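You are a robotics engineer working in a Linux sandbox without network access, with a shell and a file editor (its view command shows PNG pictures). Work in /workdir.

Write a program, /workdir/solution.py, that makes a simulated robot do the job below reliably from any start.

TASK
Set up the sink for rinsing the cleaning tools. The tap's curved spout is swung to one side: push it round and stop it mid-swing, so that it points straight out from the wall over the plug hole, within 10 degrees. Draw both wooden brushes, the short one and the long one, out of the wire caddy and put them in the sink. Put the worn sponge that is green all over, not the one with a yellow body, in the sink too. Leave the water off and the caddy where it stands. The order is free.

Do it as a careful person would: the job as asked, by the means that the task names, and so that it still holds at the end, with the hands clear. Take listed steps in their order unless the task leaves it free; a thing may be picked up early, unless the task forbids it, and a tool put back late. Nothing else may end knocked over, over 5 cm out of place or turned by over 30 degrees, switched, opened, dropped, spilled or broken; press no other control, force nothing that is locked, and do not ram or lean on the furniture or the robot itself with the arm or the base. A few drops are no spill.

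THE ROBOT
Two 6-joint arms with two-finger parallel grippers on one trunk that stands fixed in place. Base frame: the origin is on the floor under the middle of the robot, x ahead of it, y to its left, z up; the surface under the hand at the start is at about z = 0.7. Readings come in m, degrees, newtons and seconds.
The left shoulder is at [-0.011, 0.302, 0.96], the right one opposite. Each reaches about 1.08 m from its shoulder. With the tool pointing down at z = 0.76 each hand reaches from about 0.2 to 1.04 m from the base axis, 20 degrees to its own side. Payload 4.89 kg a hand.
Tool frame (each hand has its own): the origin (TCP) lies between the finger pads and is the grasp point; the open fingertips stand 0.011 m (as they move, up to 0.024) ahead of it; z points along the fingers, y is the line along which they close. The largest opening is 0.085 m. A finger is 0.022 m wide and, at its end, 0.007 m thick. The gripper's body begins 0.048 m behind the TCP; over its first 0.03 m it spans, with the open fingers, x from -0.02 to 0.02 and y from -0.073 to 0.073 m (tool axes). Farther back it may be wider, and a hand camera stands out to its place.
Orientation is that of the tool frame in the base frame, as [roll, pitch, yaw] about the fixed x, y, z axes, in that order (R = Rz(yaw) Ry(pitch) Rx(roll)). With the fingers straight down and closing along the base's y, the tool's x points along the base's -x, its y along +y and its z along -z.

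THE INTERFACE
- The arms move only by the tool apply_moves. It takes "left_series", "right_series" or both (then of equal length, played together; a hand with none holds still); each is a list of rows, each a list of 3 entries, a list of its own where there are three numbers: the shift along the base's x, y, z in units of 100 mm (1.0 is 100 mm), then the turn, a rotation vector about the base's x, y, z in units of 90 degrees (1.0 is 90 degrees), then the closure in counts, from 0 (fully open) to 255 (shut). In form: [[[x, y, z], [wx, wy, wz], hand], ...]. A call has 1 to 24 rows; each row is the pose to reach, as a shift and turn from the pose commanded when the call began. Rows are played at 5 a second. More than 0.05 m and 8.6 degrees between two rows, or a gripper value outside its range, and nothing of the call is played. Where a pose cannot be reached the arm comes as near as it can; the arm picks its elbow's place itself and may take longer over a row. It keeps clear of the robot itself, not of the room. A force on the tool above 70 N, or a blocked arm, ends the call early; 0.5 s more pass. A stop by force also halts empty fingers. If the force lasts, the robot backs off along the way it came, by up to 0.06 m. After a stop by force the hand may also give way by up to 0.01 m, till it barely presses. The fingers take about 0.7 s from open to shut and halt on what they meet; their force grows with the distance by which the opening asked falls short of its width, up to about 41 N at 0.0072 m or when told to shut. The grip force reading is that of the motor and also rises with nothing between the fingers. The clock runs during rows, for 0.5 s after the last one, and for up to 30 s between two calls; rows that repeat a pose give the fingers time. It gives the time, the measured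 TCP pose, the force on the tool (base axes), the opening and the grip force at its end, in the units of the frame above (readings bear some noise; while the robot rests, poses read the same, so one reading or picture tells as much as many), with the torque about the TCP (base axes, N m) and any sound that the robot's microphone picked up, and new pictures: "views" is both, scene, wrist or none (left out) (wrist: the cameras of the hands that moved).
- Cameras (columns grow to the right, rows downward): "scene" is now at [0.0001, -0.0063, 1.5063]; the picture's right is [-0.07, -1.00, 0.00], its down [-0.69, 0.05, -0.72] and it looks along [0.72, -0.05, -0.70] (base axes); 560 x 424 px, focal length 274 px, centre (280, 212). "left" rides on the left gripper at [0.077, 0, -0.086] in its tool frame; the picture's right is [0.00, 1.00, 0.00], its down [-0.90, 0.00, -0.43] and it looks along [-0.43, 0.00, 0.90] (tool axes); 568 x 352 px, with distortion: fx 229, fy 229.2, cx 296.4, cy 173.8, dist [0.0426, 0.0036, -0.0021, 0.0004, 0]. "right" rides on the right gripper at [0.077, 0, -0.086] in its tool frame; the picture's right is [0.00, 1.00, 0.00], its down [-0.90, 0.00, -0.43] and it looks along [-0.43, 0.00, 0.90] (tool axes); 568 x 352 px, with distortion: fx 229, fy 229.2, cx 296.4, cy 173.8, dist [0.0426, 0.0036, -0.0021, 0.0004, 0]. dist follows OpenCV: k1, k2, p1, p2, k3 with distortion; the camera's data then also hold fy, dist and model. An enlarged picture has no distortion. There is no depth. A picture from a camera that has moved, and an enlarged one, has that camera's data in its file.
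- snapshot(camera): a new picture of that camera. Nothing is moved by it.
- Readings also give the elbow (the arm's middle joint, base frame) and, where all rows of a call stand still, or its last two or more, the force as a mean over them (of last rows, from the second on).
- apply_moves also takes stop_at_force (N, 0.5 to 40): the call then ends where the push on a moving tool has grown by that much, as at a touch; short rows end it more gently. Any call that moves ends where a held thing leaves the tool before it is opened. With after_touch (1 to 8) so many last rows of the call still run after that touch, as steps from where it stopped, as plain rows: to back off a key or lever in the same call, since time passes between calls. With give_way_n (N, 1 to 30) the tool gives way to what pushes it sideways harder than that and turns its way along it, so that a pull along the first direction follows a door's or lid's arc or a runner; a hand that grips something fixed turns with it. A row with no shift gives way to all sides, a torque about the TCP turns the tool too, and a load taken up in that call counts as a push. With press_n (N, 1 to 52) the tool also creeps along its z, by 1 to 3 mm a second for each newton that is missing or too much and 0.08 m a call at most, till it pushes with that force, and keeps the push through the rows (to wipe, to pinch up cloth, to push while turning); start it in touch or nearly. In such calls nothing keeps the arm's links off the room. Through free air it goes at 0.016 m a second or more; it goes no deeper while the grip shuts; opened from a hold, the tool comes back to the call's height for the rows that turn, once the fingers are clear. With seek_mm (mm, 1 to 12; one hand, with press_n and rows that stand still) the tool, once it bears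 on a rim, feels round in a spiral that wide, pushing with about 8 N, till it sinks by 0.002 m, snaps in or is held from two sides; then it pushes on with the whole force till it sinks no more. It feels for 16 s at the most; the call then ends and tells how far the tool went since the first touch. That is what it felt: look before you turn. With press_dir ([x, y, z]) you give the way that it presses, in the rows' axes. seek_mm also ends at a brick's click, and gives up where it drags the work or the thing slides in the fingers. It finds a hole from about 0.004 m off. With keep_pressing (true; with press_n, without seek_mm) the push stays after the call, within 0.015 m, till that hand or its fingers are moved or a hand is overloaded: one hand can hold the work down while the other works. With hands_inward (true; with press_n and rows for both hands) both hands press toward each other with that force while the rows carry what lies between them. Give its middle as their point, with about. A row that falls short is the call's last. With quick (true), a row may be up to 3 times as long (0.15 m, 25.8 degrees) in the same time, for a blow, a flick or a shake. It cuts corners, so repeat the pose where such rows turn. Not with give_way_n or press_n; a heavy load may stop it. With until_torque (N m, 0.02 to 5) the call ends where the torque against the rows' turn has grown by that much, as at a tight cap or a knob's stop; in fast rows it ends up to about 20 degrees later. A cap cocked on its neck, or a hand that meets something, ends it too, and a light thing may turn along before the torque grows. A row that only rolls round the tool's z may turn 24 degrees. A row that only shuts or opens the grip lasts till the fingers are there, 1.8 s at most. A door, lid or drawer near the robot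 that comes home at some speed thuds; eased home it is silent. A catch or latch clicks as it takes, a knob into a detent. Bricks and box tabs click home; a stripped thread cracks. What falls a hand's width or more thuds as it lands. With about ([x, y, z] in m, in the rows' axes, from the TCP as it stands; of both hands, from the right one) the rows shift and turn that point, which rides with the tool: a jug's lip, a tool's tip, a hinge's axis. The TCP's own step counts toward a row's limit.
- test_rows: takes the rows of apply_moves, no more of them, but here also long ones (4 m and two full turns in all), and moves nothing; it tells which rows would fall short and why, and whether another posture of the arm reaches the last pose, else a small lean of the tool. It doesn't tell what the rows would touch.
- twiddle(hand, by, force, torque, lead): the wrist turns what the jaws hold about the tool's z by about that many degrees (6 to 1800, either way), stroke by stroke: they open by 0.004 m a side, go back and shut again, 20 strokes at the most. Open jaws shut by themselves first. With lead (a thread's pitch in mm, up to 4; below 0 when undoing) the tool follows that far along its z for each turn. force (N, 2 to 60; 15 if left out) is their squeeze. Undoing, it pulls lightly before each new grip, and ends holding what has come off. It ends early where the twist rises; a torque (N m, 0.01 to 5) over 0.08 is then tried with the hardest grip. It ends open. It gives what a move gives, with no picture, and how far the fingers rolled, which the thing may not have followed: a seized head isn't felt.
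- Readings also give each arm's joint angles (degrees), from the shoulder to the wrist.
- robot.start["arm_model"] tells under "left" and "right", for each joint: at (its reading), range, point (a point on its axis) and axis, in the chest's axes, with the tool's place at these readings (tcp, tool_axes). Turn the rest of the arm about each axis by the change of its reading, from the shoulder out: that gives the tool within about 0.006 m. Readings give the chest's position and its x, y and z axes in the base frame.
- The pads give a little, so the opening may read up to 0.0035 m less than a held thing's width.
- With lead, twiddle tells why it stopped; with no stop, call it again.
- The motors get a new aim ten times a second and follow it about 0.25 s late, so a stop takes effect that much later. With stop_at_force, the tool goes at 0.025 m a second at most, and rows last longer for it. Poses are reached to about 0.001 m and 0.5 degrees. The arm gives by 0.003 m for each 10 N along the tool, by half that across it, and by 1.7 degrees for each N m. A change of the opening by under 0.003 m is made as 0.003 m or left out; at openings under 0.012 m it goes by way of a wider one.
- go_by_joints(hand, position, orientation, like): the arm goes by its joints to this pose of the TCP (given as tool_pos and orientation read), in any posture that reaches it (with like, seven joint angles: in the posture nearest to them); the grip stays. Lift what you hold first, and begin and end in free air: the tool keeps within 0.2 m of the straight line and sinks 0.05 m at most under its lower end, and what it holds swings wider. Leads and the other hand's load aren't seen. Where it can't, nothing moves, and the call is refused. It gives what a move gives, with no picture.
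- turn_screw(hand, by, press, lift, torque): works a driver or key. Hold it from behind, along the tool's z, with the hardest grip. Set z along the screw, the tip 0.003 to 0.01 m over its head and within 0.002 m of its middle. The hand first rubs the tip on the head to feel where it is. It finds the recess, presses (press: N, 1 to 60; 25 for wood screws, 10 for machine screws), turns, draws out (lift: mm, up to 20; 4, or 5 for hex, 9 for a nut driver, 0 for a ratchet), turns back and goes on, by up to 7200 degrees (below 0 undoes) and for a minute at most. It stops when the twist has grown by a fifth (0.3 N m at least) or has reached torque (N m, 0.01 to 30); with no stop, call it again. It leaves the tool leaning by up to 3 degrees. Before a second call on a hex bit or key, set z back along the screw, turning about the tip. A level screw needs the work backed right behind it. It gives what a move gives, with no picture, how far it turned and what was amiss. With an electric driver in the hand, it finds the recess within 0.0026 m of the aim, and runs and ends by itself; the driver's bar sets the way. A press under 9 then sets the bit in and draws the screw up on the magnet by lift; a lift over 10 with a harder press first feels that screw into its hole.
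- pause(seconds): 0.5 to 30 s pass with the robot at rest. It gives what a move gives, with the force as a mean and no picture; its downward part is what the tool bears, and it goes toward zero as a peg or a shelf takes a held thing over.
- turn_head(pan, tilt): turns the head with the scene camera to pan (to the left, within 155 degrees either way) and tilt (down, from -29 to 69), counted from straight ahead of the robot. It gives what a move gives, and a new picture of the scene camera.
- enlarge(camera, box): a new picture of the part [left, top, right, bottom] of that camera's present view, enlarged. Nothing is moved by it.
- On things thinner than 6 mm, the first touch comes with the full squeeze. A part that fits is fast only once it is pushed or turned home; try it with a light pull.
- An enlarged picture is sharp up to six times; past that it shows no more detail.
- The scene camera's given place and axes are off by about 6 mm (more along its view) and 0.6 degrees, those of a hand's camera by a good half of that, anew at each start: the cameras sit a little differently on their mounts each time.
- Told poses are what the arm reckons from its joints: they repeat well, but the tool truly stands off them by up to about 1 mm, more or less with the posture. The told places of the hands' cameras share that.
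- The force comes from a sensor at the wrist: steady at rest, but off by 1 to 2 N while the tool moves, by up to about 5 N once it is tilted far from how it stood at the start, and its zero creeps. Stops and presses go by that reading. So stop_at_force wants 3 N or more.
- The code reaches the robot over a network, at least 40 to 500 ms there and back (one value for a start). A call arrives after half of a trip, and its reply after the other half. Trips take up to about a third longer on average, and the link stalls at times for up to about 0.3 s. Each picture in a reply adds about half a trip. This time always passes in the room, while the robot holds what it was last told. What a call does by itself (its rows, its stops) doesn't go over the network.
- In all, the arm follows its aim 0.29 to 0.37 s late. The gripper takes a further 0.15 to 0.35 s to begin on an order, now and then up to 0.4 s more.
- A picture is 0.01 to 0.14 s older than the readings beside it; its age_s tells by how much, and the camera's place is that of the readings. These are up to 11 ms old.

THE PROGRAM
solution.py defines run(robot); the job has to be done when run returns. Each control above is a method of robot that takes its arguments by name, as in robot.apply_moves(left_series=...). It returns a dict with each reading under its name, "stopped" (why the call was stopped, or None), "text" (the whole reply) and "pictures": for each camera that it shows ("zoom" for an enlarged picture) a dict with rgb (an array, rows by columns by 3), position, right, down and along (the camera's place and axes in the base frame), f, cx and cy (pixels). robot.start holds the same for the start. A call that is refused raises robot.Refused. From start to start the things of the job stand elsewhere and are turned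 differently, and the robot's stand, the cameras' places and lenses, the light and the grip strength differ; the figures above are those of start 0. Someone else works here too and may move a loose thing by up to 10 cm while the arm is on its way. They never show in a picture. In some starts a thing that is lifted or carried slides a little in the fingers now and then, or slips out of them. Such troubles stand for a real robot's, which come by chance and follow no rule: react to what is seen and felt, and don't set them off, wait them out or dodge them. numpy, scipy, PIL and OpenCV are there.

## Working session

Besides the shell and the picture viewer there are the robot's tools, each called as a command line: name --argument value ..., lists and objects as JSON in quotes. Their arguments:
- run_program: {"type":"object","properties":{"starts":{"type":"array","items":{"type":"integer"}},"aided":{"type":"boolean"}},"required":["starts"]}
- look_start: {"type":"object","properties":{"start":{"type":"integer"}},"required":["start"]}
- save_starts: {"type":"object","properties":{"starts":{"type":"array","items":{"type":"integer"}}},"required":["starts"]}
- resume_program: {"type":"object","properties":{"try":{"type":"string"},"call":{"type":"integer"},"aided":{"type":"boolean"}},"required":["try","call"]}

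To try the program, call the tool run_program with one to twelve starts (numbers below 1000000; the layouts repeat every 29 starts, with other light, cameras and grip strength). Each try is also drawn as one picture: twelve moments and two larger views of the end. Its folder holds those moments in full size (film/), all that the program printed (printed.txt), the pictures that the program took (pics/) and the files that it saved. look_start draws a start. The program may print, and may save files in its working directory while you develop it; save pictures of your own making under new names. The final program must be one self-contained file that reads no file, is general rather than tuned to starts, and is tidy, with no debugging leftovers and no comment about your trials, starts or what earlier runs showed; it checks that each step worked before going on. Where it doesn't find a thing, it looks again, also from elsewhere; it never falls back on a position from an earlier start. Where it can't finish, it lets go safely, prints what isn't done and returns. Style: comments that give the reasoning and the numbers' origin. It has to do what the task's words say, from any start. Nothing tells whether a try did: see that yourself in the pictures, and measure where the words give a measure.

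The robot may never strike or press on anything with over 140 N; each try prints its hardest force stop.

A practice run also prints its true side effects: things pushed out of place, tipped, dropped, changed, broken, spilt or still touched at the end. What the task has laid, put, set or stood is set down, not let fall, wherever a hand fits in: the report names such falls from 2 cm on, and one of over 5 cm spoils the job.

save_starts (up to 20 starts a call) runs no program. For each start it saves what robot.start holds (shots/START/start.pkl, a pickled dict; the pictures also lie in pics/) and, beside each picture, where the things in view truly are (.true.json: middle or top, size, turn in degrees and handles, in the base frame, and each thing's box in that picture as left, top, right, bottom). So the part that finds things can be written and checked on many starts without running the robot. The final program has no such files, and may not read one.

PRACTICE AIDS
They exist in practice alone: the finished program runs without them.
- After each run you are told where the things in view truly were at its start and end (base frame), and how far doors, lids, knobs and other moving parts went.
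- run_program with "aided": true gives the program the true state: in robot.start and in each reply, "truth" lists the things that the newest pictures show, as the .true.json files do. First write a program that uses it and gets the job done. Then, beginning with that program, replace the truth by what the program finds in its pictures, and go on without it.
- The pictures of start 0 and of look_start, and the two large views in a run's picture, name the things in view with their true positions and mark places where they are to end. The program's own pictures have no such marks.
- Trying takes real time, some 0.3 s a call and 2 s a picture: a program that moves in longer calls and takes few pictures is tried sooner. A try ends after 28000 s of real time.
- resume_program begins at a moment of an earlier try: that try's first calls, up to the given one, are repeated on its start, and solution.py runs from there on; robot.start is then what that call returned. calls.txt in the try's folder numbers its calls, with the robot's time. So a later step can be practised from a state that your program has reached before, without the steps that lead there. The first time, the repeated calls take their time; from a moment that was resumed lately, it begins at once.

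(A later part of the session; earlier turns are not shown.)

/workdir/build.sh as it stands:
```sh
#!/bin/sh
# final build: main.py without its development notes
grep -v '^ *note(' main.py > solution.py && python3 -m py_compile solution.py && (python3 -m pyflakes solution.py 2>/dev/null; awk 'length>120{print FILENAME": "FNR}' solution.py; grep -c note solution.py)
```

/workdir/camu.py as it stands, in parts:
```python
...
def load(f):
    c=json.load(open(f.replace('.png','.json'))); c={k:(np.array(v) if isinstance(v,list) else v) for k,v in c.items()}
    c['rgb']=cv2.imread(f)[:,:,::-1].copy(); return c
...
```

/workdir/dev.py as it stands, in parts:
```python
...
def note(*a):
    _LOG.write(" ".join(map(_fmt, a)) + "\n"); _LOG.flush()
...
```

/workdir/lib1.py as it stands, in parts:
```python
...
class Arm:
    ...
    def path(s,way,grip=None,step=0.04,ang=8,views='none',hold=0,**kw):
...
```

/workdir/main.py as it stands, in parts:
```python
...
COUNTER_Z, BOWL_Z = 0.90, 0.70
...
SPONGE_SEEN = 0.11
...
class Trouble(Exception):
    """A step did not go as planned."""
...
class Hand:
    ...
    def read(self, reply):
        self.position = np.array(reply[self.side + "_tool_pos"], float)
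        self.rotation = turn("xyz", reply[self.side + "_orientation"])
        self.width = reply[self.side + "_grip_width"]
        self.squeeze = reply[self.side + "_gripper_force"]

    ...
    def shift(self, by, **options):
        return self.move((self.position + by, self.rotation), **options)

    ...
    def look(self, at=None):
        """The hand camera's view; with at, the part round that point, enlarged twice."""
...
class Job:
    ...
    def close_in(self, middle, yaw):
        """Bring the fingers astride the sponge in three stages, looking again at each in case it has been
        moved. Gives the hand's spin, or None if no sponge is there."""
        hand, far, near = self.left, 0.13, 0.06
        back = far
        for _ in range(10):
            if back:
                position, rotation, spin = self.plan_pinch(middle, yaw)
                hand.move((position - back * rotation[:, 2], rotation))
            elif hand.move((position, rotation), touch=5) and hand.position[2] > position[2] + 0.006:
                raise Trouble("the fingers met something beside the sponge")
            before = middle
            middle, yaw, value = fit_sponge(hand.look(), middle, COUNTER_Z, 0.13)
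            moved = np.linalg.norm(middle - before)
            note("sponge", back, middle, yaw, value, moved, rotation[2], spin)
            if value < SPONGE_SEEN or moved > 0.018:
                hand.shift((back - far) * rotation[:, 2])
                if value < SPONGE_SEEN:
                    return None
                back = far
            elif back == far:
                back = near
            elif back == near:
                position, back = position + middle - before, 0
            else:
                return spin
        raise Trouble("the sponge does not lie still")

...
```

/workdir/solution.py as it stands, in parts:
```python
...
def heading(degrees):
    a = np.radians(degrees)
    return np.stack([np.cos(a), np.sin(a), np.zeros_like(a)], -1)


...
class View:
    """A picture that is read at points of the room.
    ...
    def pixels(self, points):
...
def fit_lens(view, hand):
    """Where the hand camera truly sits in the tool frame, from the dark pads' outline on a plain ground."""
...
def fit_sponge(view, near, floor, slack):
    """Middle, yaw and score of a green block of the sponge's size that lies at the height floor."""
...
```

View /workdir/runs/020_start580/film.png

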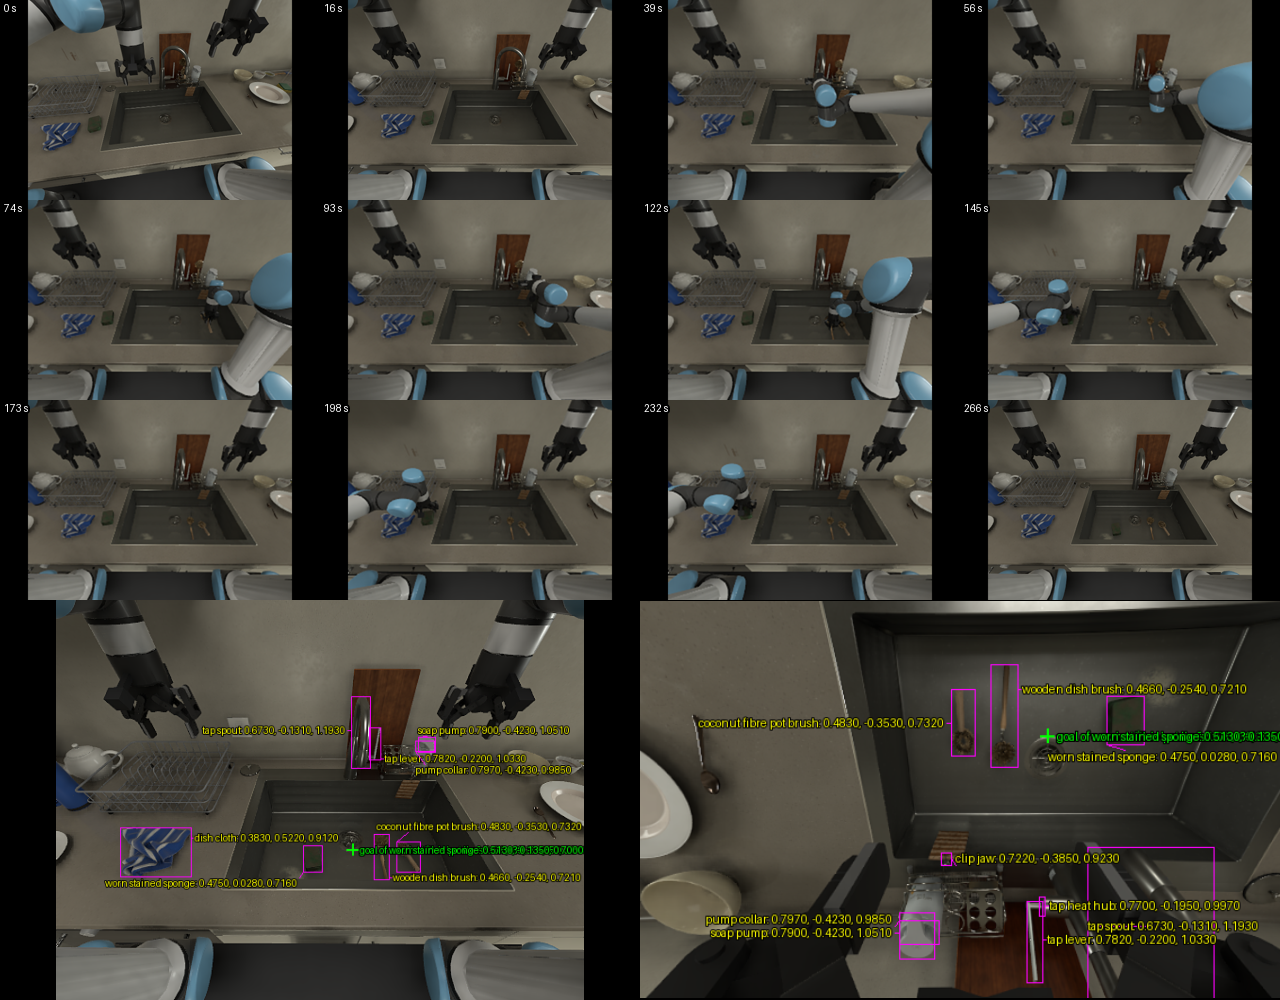

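```bash
cd /workdir && awk '{printf "%s:%s:%s  ", $1,$2,substr($4,1,4)} END{print ""}' runs/020_start580/calls.txt | fold -w 200; ls runs/020_start580/pics | grep png | tr '\n' ' '; cat runs/020_start580/printed.txt; python3 - <<'EOF'
import json,glob,numpy as np
for f in sorted(glob.glob('/workdir/runs/020_start580/pics/*.json')):
    d=json.load(open(f)); print(f[-16:], np.round(d['position'],3), np.round(d['along'],2))
EOF
```

```text
1:1.6:appl  2:4.4:appl  3:4.5:snap  4:7.5:appl  5:9.1:appl  6:12.0:appl  7:12.1:snap  8:15.1:appl  9:16.3:turn  10:19.2:appl  11:22.0:appl  12:22.1:snap  13:24.0:appl  14:24.1:snap  15:26.9:appl  16:3
0.2:appl  17:38.8:appl  18:40.2:appl  19:41.4:appl  20:43.1:appl  21:43.2:snap  22:45.1:appl  23:45.2:snap  24:46.9:appl  25:49.3:appl  26:50.7:appl  27:50.9:snap  28:51.0:enla  29:52.7:appl  30:52.9:
snap  31:53.0:enla  32:56.1:appl  33:57.7:appl  34:57.8:snap  35:61.1:appl  36:63.5:appl  37:67.0:appl  38:68.8:appl  39:73.6:appl  40:78.3:appl  41:81.1:appl  42:83.3:appl  43:85.7:appl  44:87.0:appl
  45:87.1:snap  46:89.4:appl  47:93.0:appl  48:94.4:appl  49:94.6:snap  50:94.7:enla  51:96.4:appl  52:96.5:snap  53:96.7:enla  54:99.3:appl  55:100.9:appl  56:101.0:snap  57:104.4:appl  58:106.8:appl
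  59:110.8:appl  60:112.6:appl  61:117.0:appl  62:121.8:appl  63:124.7:appl  64:126.9:appl  65:129.3:appl  66:130.6:appl  67:130.7:snap  68:133.3:appl  69:135.0:appl  70:136.1:turn  71:139.0:appl  72:
139.1:snap  73:141.3:appl  74:141.4:snap  75:145.3:appl  76:145.5:snap  77:147.9:appl  78:148.9:appl  79:149.0:snap  80:150.7:appl  81:151.8:appl  82:151.9:snap  83:154.1:appl  84:154.2:snap  85:158.1
:appl  86:158.2:snap  87:160.6:appl  88:161.7:appl  89:161.8:snap  90:163.5:appl  91:164.6:appl  92:164.7:snap  93:166.9:appl  94:167.1:snap  95:169.4:appl  96:170.8:appl  97:172.9:appl  98:174.5:appl
  99:175.6:turn  100:178.1:appl  101:178.2:snap  102:180.4:appl  103:180.5:snap  104:184.4:appl  105:184.6:snap  106:187.1:appl  107:190.5:appl  108:190.6:snap  109:192.2:appl  110:195.5:appl  111:195
.6:snap  112:197.7:appl  113:197.8:snap  114:201.6:appl  115:201.7:snap  116:204.0:appl  117:205.1:appl  118:205.2:snap  119:206.8:appl  120:207.8:appl  121:208.0:snap  122:210.0:appl  123:210.1:snap 
 124:212.4:appl  125:213.8:appl  126:215.8:appl  127:217.4:appl  128:218.6:turn  129:221.1:appl  130:221.2:snap  131:223.2:appl  132:223.4:snap  133:227.3:appl  134:227.4:snap  135:229.7:appl  136:231
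.7:appl  137:235.3:appl  138:240.5:appl  139:242.7:appl  140:244.2:appl  141:245.7:appl  142:245.8:snap  143:247.6:appl  144:250.0:appl  145:251.5:appl  146:251.6:snap  147:255.0:appl  148:257.2:appl 
 149:260.3:appl  150:260.4:snap  151:262.3:appl  152:262.4:snap  153:265.7:appl  
000_left.png 000_right.png 000_scene.png 003_left.png 008_right.png 011_scene.png 015_right.png 017_right.png 026_right.png 029_right.png 034_right.png 035_zoom.png 037_right.png 038_zoom.png 042_right.png 058_right.png 063_right.png 064_zoom.png 066_right.png 067_zoom.png 071_right.png 086_right.png 089_scene.png 091_left.png 093_left.png 096_left.png 099_left.png 102_left.png 105_left.png 107_left.png 110_left.png 114_left.png 116_left.png 122_scene.png 124_left.png 126_left.png 128_left.png 132_left.png 135_left.png 138_left.png 140_left.png 143_left.png 146_left.png 149_left.png 154_scene.png 156_left.png 158_left.png 160_left.png 170_left.png 174_left.png 179_right.png 181_right.png cs/000_left.json [0.31  0.027 1.324] [ 0.43  0.   -0.9 ]
s/000_right.json [ 0.294 -0.295  1.432] [ 0.43  0.   -0.9 ]
s/000_scene.json [-1.000e-03 -1.100e-02  1.505e+00] [ 0.7  -0.09 -0.71]
cs/003_left.json [0.388 0.321 1.296] [ 1.   -0.    0.01]
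s/008_right.json [ 0.388 -0.322  1.298] [ 1.   -0.    0.01]
s/011_scene.json [-1.000e-03 -0.000e+00  1.505e+00] [ 0.71 -0.   -0.71]
s/015_right.json [ 0.372 -0.253  1.087] [ 1.  -0.   0.1]
s/017_right.json [ 0.372 -0.103  1.087] [ 1.  -0.   0.1]
s/026_right.json [ 0.386 -0.251  1.088] [ 1.  -0.   0.1]
s/029_right.json [ 0.386 -0.101  1.087] [ 1.   -0.01  0.09]
s/034_right.json [ 0.562 -0.33   1.032] [1.   0.03 0.02]
cs/035_zoom.json [ 0.562 -0.33   1.032] [1.   0.03 0.02]
s/037_right.json [ 0.578 -0.237  1.032] [ 0.93 -0.37  0.03]
cs/038_zoom.json [ 0.578 -0.237  1.032] [ 0.93 -0.37  0.03]
s/042_right.json [ 0.598 -0.324  0.976] [0.99 0.01 0.15]
s/058_right.json [ 0.413 -0.302  1.099] [ 0.26 -0.   -0.96]
s/063_right.json [ 0.563 -0.329  1.064] [1.   0.03 0.03]
cs/064_zoom.json [ 0.563 -0.329  1.064] [1.   0.03 0.03]
s/066_right.json [ 0.578 -0.237  1.063] [ 0.93 -0.37  0.03]
cs/067_zoom.json [ 0.578 -0.237  1.063] [ 0.93 -0.37  0.03]
s/071_right.json [ 0.643 -0.32   1.008] [0.99 0.01 0.15]
s/086_right.json [ 0.414 -0.303  1.098] [ 0.27  0.01 -0.96]
s/089_scene.json [-1.000e-03 -0.000e+00  1.505e+00] [ 0.71 -0.   -0.71]
cs/091_left.json [0.325 0.275 1.121] [ 0.54  0.25 -0.8 ]
cs/093_left.json [0.344 0.283 1.052] [ 0.53  0.28 -0.8 ]
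cs/096_left.json [0.352 0.294 0.994] [ 0.53  0.28 -0.8 ]
cs/099_left.json [0.315 0.264 1.121] [ 0.52  0.28 -0.8 ]
cs/102_left.json [0.333 0.273 1.121] [ 0.53  0.26 -0.81]
cs/105_left.json [0.344 0.283 1.052] [ 0.53  0.28 -0.8 ]
cs/107_left.json [0.352 0.295 0.994] [ 0.52  0.28 -0.8 ]
cs/110_left.json [0.312 0.27  1.12 ] [ 0.54  0.25 -0.8 ]
cs/114_left.json [0.336 0.267 1.12 ] [ 0.52  0.29 -0.8 ]
cs/116_left.json [0.345 0.284 1.052] [ 0.53  0.28 -0.8 ]
s/122_scene.json [-1.000e-03 -0.000e+00  1.505e+00] [ 0.71 -0.   -0.71]
cs/124_left.json [0.324 0.276 1.121] [ 0.54  0.25 -0.8 ]
cs/126_left.json [0.343 0.285 1.053] [ 0.53  0.27 -0.8 ]
cs/128_left.json [0.351 0.296 0.994] [ 0.53  0.27 -0.8 ]
cs/132_left.json [0.424 0.268 1.13 ] [-0.05  0.43 -0.9 ]
cs/135_left.json [0.338 0.268 1.121] [ 0.52  0.28 -0.8 ]
cs/138_left.json [0.345 0.29  1.053] [ 0.54  0.25 -0.8 ]
cs/140_left.json [0.35  0.299 0.993] [ 0.54  0.25 -0.8 ]
cs/143_left.json [0.326 0.276 1.129] [ 0.47  0.23 -0.85]
cs/146_left.json [0.335 0.27  1.12 ] [ 0.53  0.28 -0.8 ]
cs/149_left.json [0.343 0.288 1.053] [ 0.53  0.26 -0.81]
s/154_scene.json [-1.000e-03 -0.000e+00  1.505e+00] [ 0.71 -0.   -0.71]
cs/156_left.json [0.326 0.275 1.122] [ 0.54  0.25 -0.8 ]
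cs/158_left.json [0.342 0.285 1.052] [ 0.54  0.27 -0.8 ]
cs/160_left.json [0.352 0.295 0.993] [ 0.53  0.27 -0.8 ]
cs/170_left.json [0.399 0.012 0.834] [ 0.42  0.1  -0.9 ]
cs/174_left.json [0.414 0.04  1.098] [ 0.27  0.   -0.96]
s/179_right.json [ 0.387 -0.252  1.088] [ 1.  -0.   0.1]
s/181_right.json [ 0.387 -0.102  1.087] [0.99 0.   0.1 ]
```

```bash
cd /workdir && cat > chk580.py <<'EOF'
import sys, json, numpy as np, cv2
from PIL import Image
import solution as S
run='runs/020_start580'
def pic(name):
    d=json.load(open(f'{run}/pics/{name}.json')); d['rgb']=np.array(Image.open(f'{run}/pics/{name}.png').convert('RGB')); return d
class H: pass
def hand_from(p,lens=None,cast=None,width=0.085):
    h=H(); A=np.array([p[k] for k in('right','down','along')]); T=np.array([[0,1,0],[-0.9,0,-0.43],[-0.43,0,0.9]]); T/=np.linalg.norm(T,axis=1,keepdims=True)
    h.rotation=A.T@T; h.position=np.array(p['position'])-h.rotation@np.array([0.077,0,-0.086]); h.width=width; h.lens=lens; h.cast=cast
    h.blank=None
    return h
p=pic('003_left'); h=hand_from(p); v=S.View(p); wall=np.median(v.log.reshape(-1,3),0); cast=wall-wall.mean(); lens,val=S.fit_lens(v,h); print(lens,val,cast)
tiles=[]
for n in '091 093 096 099 102 105 107 110 114 116 124 126 128 132 135 138 140 143 146 149 156 158 160'.split():
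    p=pic(n+'_left'); h=hand_from(p,lens,cast); v=S.View(p,h)
    m,y,val=S.fit_sponge(v,np.array([0.437,0.335,0.915]),0.9,0.13); print(n,np.round(h.position,3),np.round(m,3),round(y),round(val,3))
    im=np.clip(p['rgb']*2.0,0,255).astype(np.uint8).copy()
    c=np.array([m+a*0.046*S.heading(y)+b*0.0305*S.heading(y+90)+(0,0,0.015) for a,b in((1,1),(1,-1),(-1,-1),(-1,1))])
    cv2.polylines(im,[v.pixels(c).astype(np.int32)],True,(255,0,0),1); cv2.putText(im,n,(5,20),0,0.6,(255,255,0),1)
    if n in '091 093 096 099 128 132'.split(): tiles.append(im)
Image.fromarray(np.vstack([np.hstack(tiles[i:i+2]) for i in(0,2,4)])).save('chk580.png')
EOF
python3 chk580.py
```

```text
[ 0.08350917 -0.00124452 -0.08400785] 0.4702463150024414 [ 0.09516478  0.02504206 -0.12020636]
091 [0.411 0.306 1.051] [0.436 0.336 0.915] 13 0.21
093 [0.429 0.319 0.982] [0.436 0.334 0.915] 12 0.215
096 [0.436 0.329 0.924] [0.414 0.33  0.915] 14 0.177
099 [0.399 0.3   1.051] [0.434 0.336 0.915] 13 0.212
102 [0.418 0.306 1.051] [0.435 0.336 0.915] 14 0.212
105 [0.429 0.319 0.982] [0.435 0.335 0.915] 13 0.216
107 [0.436 0.33  0.924] [0.434 0.333 0.915] 13 0.182
110 [0.398 0.301 1.05 ] [0.434 0.336 0.915] 15 0.215
114 [0.419 0.304 1.05 ] [0.435 0.336 0.915] 16 0.207
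116 [0.429 0.32  0.982] [0.434 0.336 0.915] 13 0.214
124 [0.41  0.306 1.051] [0.434 0.336 0.915] 14 0.215
126 [0.428 0.319 0.983] [0.434 0.335 0.915] 11 0.214
128 [0.436 0.33  0.923] [0.434 0.333 0.915] 13 0.184
132 [0.415 0.345 1.044] [0.438 0.334 0.915] 14 0.208
135 [0.422 0.303 1.051] [0.434 0.338 0.915] 15 0.202
138 [0.432 0.321 0.983] [0.436 0.336 0.915] 12 0.207
140 [0.436 0.33  0.923] [0.434 0.334 0.915] 11 0.181
143 [0.407 0.304 1.051] [0.434 0.336 0.915] 13 0.215
146 [0.419 0.305 1.05 ] [0.434 0.336 0.915] 13 0.211
149 [0.429 0.321 0.982] [0.434 0.334 0.915] 13 0.213
156 [0.411 0.306 1.051] [0.434 0.335 0.915] 13 0.214
158 [0.427 0.319 0.982] [0.434 0.335 0.915] 12 0.21
160 [0.437 0.329 0.923] [0.434 0.334 0.915] 11 0.186
```

View /workdir/chk580.png

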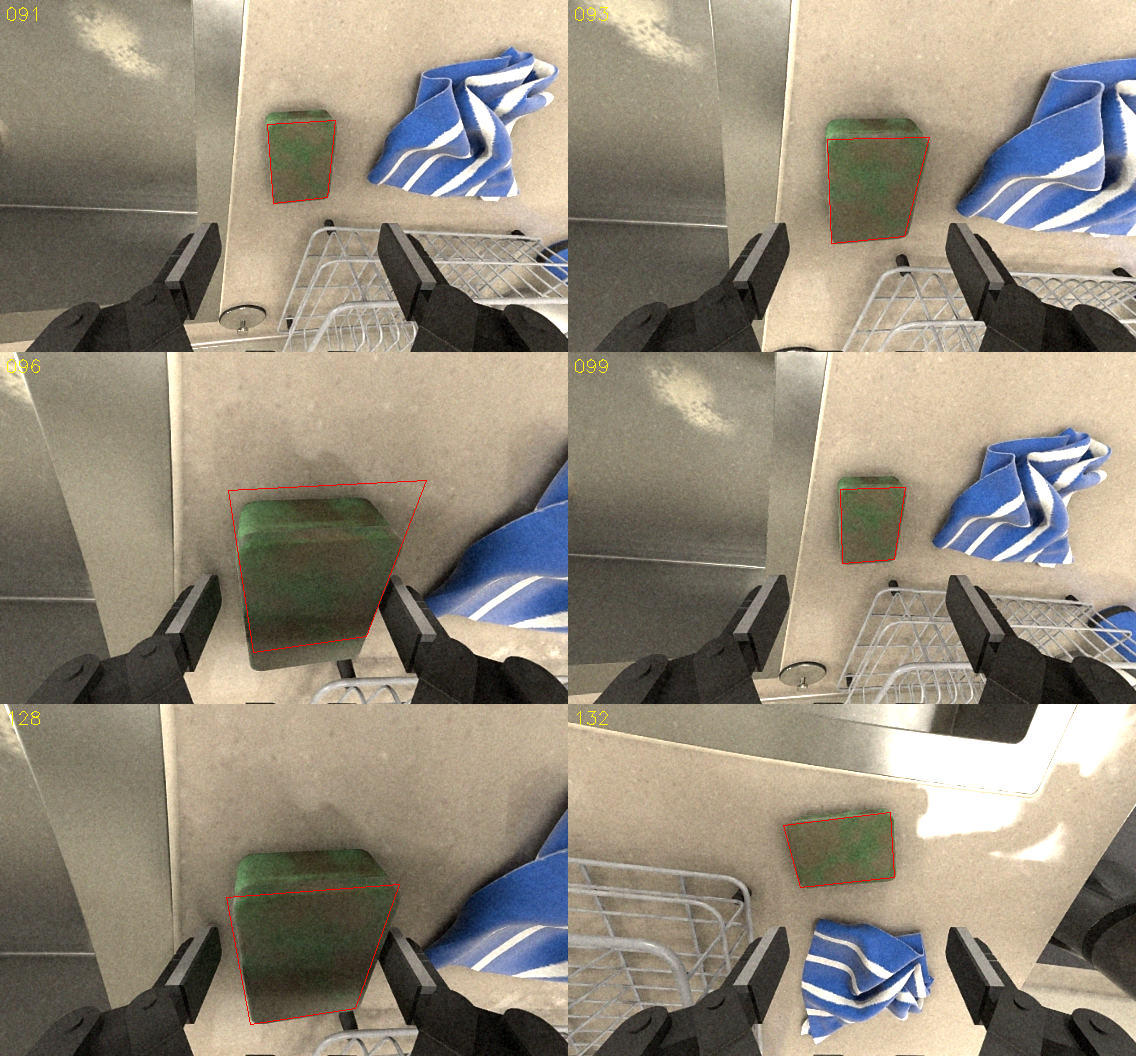

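```bash
cd /workdir && cat > astride.py <<'EOF'
import sys, json, glob, os, numpy as np, cv2
from PIL import Image
from multiprocessing import Pool
import solution as S
cv2.setNumThreads(1)
def pic(f):
    d=json.load(open(f)); d['rgb']=np.array(Image.open(f[:-4]+'png').convert('RGB')); return d
class H: pass
def hand_from(p,lens=None,cast=None,width=0.085):
    h=H(); A=np.array([p[k] for k in('right','down','along')]); T=np.array([[0,1,0],[-0.9,0,-0.43],[-0.43,0,0.9]]); T/=np.linalg.norm(T,axis=1,keepdims=True)
    h.rotation=A.T@T; h.position=np.array(p['position'])-h.rotation@np.array([0.077,0,-0.086]); h.width=width; h.lens=lens; h.cast=cast
    return h
def one(run):
    fs=[f for f in sorted(glob.glob(run+'/pics/*_left.json')) if 'true' not in f][1:]
    if not fs: return []
    p=pic(fs[0]); h=hand_from(p); v=S.View(p); wall=np.median(v.log.reshape(-1,3),0); cast=wall-wall.mean(); lens,val=S.fit_lens(v,h)
    out=[]; rng=np.random.default_rng(1)
    for a,b in zip(fs[1:],fs[2:]):
        p=pic(b); h=hand_from(p,lens,cast)
        if not 0.905<h.position[2]<0.94: continue
        q=pic(a); m,y,_=S.fit_sponge(S.View(q,hand_from(q,lens,cast)),h.position,0.9,0.03)
        v=S.View(p,h); loc=S.fit_sponge(v,m,0.9,0.004); wide=S.fit_sponge(v,m,0.9,0.13)
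        sh=[S.fit_sponge(v,m+d*S.heading(y+ang),0.9,0.004)[2]/wide[2] for d in(0.03,0.045) for ang in(0,180,90,270)]
        out.append((run[5:],os.path.basename(b)[:3],loc[2],np.linalg.norm(loc[0]-m),wide[2],np.linalg.norm(wide[0]-m),sh))
    return out
if __name__=='__main__':
    runs=sorted(sum((glob.glob('runs/%s_*'%r) for r in('012','013','016','019','020')),[]))
    R=sum(Pool(os.cpu_count()).map(one,runs),[])
    for r in R:
        if r[5]>0.008 or r[3]>0.008 or r[2]<0.15 or r[2]<0.97*r[4]: print(r[0],r[1],'local %.3f off %.3f  wide %.3f off %.3f'%r[2:6])
    print(len(R),'local',np.percentile([r[2] for r in R],[0,5,50]).round(3),'ratio',np.percentile([r[2]/r[4] for r in R],[0,5,50]).round(3))
    print('shifted ratio (3 cm: +l -l +w -w; 4.5 cm) pct 50/95/100'); print(np.percentile([r[6] for r in R],[50,95,100],axis=0).round(2))
EOF
nproc; time python3 astride.py
```

```text
2
012_start21 096 local 0.228 off 0.009  wide 0.228 off 0.009
013_start108 093 local 0.191 off 0.009  wide 0.191 off 0.009
013_start112 093 local 0.173 off 0.011  wide 0.173 off 0.011
019_start403 096 local 0.212 off 0.008  wide 0.212 off 0.008
020_start580 160 local 0.185 off 0.001  wide 0.178 off 0.021
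020_start585 096 local 0.204 off 0.009  wide 0.204 off 0.009
63 local [0.173 0.174 0.191] ratio [1. 1. 1.]
shifted ratio (3 cm: +l -l +w -w; 4.5 cm) pct 50/95/100
[[0.73 0.78 0.68 0.66 0.62 0.68 0.53 0.54]
 [0.84 0.94 0.74 0.73 0.8  0.85 0.59 0.63]
 [0.89 0.98 0.78 0.77 0.87 0.88 0.62 0.67]]
real	0m35.266s
user	1m1.461s
sys	0m2.985s
```

```bash
cd /workdir && cp main.py main_v7.py && sed -n 684,716p main.py && python3 - <<'EOF'
s=open('main.py').read()
a=s.index("            before = middle\n"); b=s.index('        raise Trouble("the sponge does not lie still")')
new='''            view, before = hand.look(), middle
            middle, yaw, value = fit_sponge(view, before, COUNTER_Z, 0.13)
            note("sponge", back, middle, yaw, value, np.linalg.norm(middle - before), rotation[2], spin)
            # From this close a shadow's edge can pass for the sponge's end, so it is enough that it fits
            # nearly as well where it was. Moved by 0.03, it would score about a quarter less there.
            if not back and fit_sponge(view, before, COUNTER_Z, 0.004)[2] > max(0.9 * value, SPONGE_SEEN):
                return spin
            if not back or value < SPONGE_SEEN or np.linalg.norm(middle - before) > 0.018:
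                hand.shift((back - far) * rotation[:, 2])
                if value < SPONGE_SEEN:
                    return None
                back = far
            elif back == far:
                back = near
            else:
                position, back = position + middle - before, 0
'''
open('main.py','w').write(s[:a]+new+s[b:])
EOF
sed -n 684,716p main.py; cat main.py dev.py > solution.py
```

```text
            raise Trouble("the sponge lies out of the left hand's reach")
        return min(plans, key=lambda plan: plan[0])[1:]

    def close_in(self, middle, yaw):
        """Bring the fingers astride the sponge in three stages, looking again at each in case it has been
        moved. Gives the hand's spin, or None if no sponge is there."""
        hand, far, near = self.left, 0.13, 0.06
        back = far
        for _ in range(10):
            if back:
                position, rotation, spin = self.plan_pinch(middle, yaw)
                hand.move((position - back * rotation[:, 2], rotation))
            elif hand.move((position, rotation), touch=5) and hand.position[2] > position[2] + 0.006:
                raise Trouble("the fingers met something beside the sponge")
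            before = middle
            middle, yaw, value = fit_sponge(hand.look(), middle, COUNTER_Z, 0.13)
            moved = np.linalg.norm(middle - before)
            note("sponge", back, middle, yaw, value, moved, rotation[2], spin)
            if value < SPONGE_SEEN or moved > 0.018:
                hand.shift((back - far) * rotation[:, 2])
                if value < SPONGE_SEEN:
                    return None
                back = far
            elif back == far:
                back = near
            elif back == near:
                position, back = position + middle - before, 0
            else:
                return spin
        raise Trouble("the sponge does not lie still")

    def release_sponge(self):
        """Open, and make sure that the soft sponge does not hang on a finger before the hand goes up."""
            raise Trouble("the sponge lies out of the left hand's reach")
        return min(plans, key=lambda plan: plan[0])[1:]

    def close_in(self, middle, yaw):
        """Bring the fingers astride the sponge in three stages, looking again at each in case it has been
        moved. Gives the hand's spin, or None if no sponge is there."""
        hand, far, near = self.left, 0.13, 0.06
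        back = far
        for _ in range(10):
            if back:
                position, rotation, spin = self.plan_pinch(middle, yaw)
                hand.move((position - back * rotation[:, 2], rotation))
            elif hand.move((position, rotation), touch=5) and hand.position[2] > position[2] + 0.006:
                raise Trouble("the fingers met something beside the sponge")
            view, before = hand.look(), middle
            middle, yaw, value = fit_sponge(view, before, COUNTER_Z, 0.13)
            note("sponge", back, middle, yaw, value, np.linalg.norm(middle - before), rotation[2], spin)
            # From this close a shadow's edge can pass for the sponge's end, so it is enough that it fits
            # nearly as well where it was. Moved by 0.03, it would score about a quarter less there.
            if not back and fit_sponge(view, before, COUNTER_Z, 0.004)[2] > max(0.9 * value, SPONGE_SEEN):
                return spin
            if not back or value < SPONGE_SEEN or np.linalg.norm(middle - before) > 0.018:
                hand.shift((back - far) * rotation[:, 2])
                if value < SPONGE_SEEN:
                    return None
                back = far
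            elif back == far:
                back = near
            else:
                position, back = position + middle - before, 0
        raise Trouble("the sponge does not lie still")

    def release_sponge(self):
```

run_program --starts '[580,401]' --aided true

```text
start 580: the program ran to its end; ended at 182 s after 95 calls; force stops 0; side effects: none; picture: runs/021_start580/film.png
truly, at the start (base frame, m): tap spout middle [0.708, -0.207, 1.193], turned to 50.0 degrees (shut 0.0, open 55.0); wooden dish brush middle [0.81, -0.31, 1.03], turned 146.0 degrees; sink bowl top [0.513, -0.135, 0.7], turned -90.0 degrees; coconut fibre pot brush middle [0.762, -0.315, 1.004], turned 130.0 degrees; worn stained sponge middle [0.437, 0.335, 0.916]
truly, at the end (base frame, m): tap spout middle [0.673, -0.131, 1.193], turned to -0.6 degrees (shut 0.0, open 55.0); wooden dish brush middle [0.466, -0.255, 0.721], turned 180.0 degrees; sink bowl top [0.513, -0.135, 0.7], turned -90.0 degrees; coconut fibre pot brush middle [0.483, -0.347, 0.732], turned 52.0 degrees; worn stained sponge middle [0.475, 0.028, 0.716]; dish cloth middle [0.383, 0.522, 0.912], its own corners [[0.352, 0.561, 0.901], [0.326, 0.47, 0.901], [0.456, 0.45, 0.901], [0.478, 0.655, 0.904]], 32% lying open; soap pump middle [0.79, -0.424, 1.051], slid to -0.0 (shut 0.0, open 0.011); tap lever middle [0.782, -0.22, 1.033], turned to 0.0 degrees (shut 0.0, open 18.0); pump collar middle [0.797, -0.424, 0.985], turned -90.0 degrees; tap heat hub middle [0.77, -0.195, 0.997], turned to -0.0 degrees (shut 0.0, open 70.0); clip jaw middle [0.722, -0.385, 0.923], turned to -0.0 degrees (shut -20.0, open 24.0)
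truly, parts that move: tap spout turns from 0 (shut) to 55 (open) degrees: 50 at the start, -0.6 to 50 on the way, -0.6 at the end; soap pump slides from 0 (shut) to 11 (open) mm: -0 at the start, -0 to -0 on the way, -0 at the end; tap lever turns from 0 (shut) to 18 (open) degrees: 0 at the start, 0 to 0 on the way, 0 at the end; tap heat hub turns from 0 (shut) to 70 (open) degrees: -0 at the start, -0 to -0 on the way, -0 at the end; clip jaw turns from -20 (shut) to 24 (open) degrees: -0 at the start, -0 to -0 on the way, -0 at the end; right sink cupboard door turns from 0 (shut) to 108 (open) degrees: 0 at the start, 0 to 0 on the way, 0 at the end; dishwasher program dial turns from 0 (shut) to 240 (open) degrees: 0 at the start, 0 to 0 on the way, 0 at the end; left sink cupboard door turns from 0 (shut) to 108 (open) degrees: 0 at the start, 0 to 0 on the way, 0 at the end

start 401: the program ran to its end; ended at 189 s after 96 calls; force stops 0; side effects: none; picture: runs/021_start401/film.png
truly, at the start (base frame, m): tap spout middle [0.708, -0.257, 1.193], turned to 50.0 degrees (shut 0.0, open 55.0); wooden dish brush middle [0.81, -0.36, 1.03], turned 146.0 degrees; sink bowl top [0.513, -0.185, 0.7], turned -90.0 degrees; coconut fibre pot brush middle [0.762, -0.365, 1.004], turned 130.0 degrees; worn stained sponge middle [0.32, 0.266, 0.916]
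truly, at the end (base frame, m): tap spout middle [0.673, -0.182, 1.193], turned to -0.0 degrees (shut 0.0, open 55.0); wooden dish brush middle [0.465, -0.311, 0.721], turned 179.0 degrees; sink bowl top [0.513, -0.185, 0.7], turned -90.0 degrees; coconut fibre pot brush middle [0.484, -0.406, 0.732], turned 57.0 degrees; worn stained sponge middle [0.472, -0.023, 0.716]; dish cloth middle [0.383, 0.472, 0.912], its own corners [[0.352, 0.511, 0.901], [0.326, 0.42, 0.901], [0.456, 0.4, 0.901], [0.478, 0.605, 0.904]], 32% lying open; tap lever middle [0.782, -0.27, 1.033], turned to 0.0 degrees (shut 0.0, open 18.0); tap heat hub middle [0.77, -0.245, 0.997], turned to -0.0 degrees (shut 0.0, open 70.0); soap pump middle [0.791, -0.473, 1.051], slid to -0.0 (shut 0.0, open 0.011); pump collar middle [0.798, -0.474, 0.985], turned -91.0 degrees
truly, parts that move: tap spout turns from 0 (shut) to 55 (open) degrees: 50 at the start, -0 to 50 on the way, -0 at the end; tap lever turns from 0 (shut) to 18 (open) degrees: 0 at the start, 0 to 0 on the way, 0 at the end; soap pump slides from 0 (shut) to 11 (open) mm: -0 at the start, -0 to -0 on the way, -0 at the end; tap heat hub turns from 0 (shut) to 70 (open) degrees: -0 at the start, -0 to -0 on the way, -0 at the end; clip jaw turns from -20 (shut) to 24 (open) degrees: -0 at the start, -0 to -0 on the way, -0 at the end; right sink cupboard door turns from 0 (shut) to 108 (open) degrees: 0 at the start, 0 to 0 on the way, 0 at the end; dishwasher program dial turns from 0 (shut) to 240 (open) degrees: 0 at the start, 0 to 0 on the way, 0 at the end; left sink cupboard door turns from 0 (shut) to 108 (open) degrees: 0 at the start, 0 to 0 on the way, 0 at the end
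```

```bash
cd /workdir && python3 summ.py 'runs/021_*'; grep -h ^sponge runs/021_start580/log.txt | cut -c1-90; ./build.sh; md5sum solution.py; for s in 019_start402 020_start587; do ls runs/$s/pics | grep png | tr '\n' ' '; echo; done
```

```text
401     L0.47 L0.51 S0.19 T50/0.38 T1/0.28 st0.58/0.29 c0.61 dT0.727 ly0.25 st0.44/0 c0.39 dT0.727 ly0.25 sp0.17 g0.20 g0.20 g0.19 dT0.724 r0.19/0.12 in0.16 T1/0.28 
580     L0.46 L0.50 S0.20 T50/0.41 T0/0.34 st0.56/0.23 c0.59 dT0.726 ly0.24 st0.62/0 c0.62 dT0.726 ly0.25 sp0.21/0.08 g0.21 g0.20 g0.17 dT0.732 r0.18/0.13 in0.17 T0/0.34 
sponge 0.13 [0.4355, 0.3358, 0.915] 14.06 0.2101 0.008016 [-0.1736, 0.1541, -0.9727] 12.19
sponge 0.06 [0.436, 0.3348, 0.915] 12.19 0.2097 0.001118 [-0.1736, 0.1541, -0.9727] 14.06
sponge 0 [0.429, 0.3328, 0.915] 12.19 0.1776 0.00728 [-0.1736, 0.1541, -0.9727] 14.06
0
3af07387f0a47f9d9b06d279dea4bbf6  solution.py
000_left.png 000_right.png 000_scene.png 003_left.png 008_right.png 011_scene.png 015_right.png 017_right.png 026_right.png 029_right.png 034_right.png 035_zoom.png 037_right.png 038_zoom.png 042_right.png 058_right.png 063_right.png 064_zoom.png 066_right.png 067_zoom.png 071_right.png 086_right.png 089_scene.png 091_left.png 095_left.png 097_left.png 099_left.png 109_left.png 114_left.png 119_right.png 121_right.png 
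000_left.png 000_right.png 000_scene.png 003_left.png 008_right.png 011_scene.png 015_right.png 017_right.png 026_right.png 029_right.png 034_right.png 035_zoom.png 037_right.png 038_zoom.png 042_right.png 058_right.png 063_right.png 064_zoom.png 066_right.png 067_zoom.png 071_right.png 086_right.png 089_scene.png 091_left.png 095_left.png 097_left.png 099_left.png 110_left.png 115_left.png 120_right.png 122_right.png 
```

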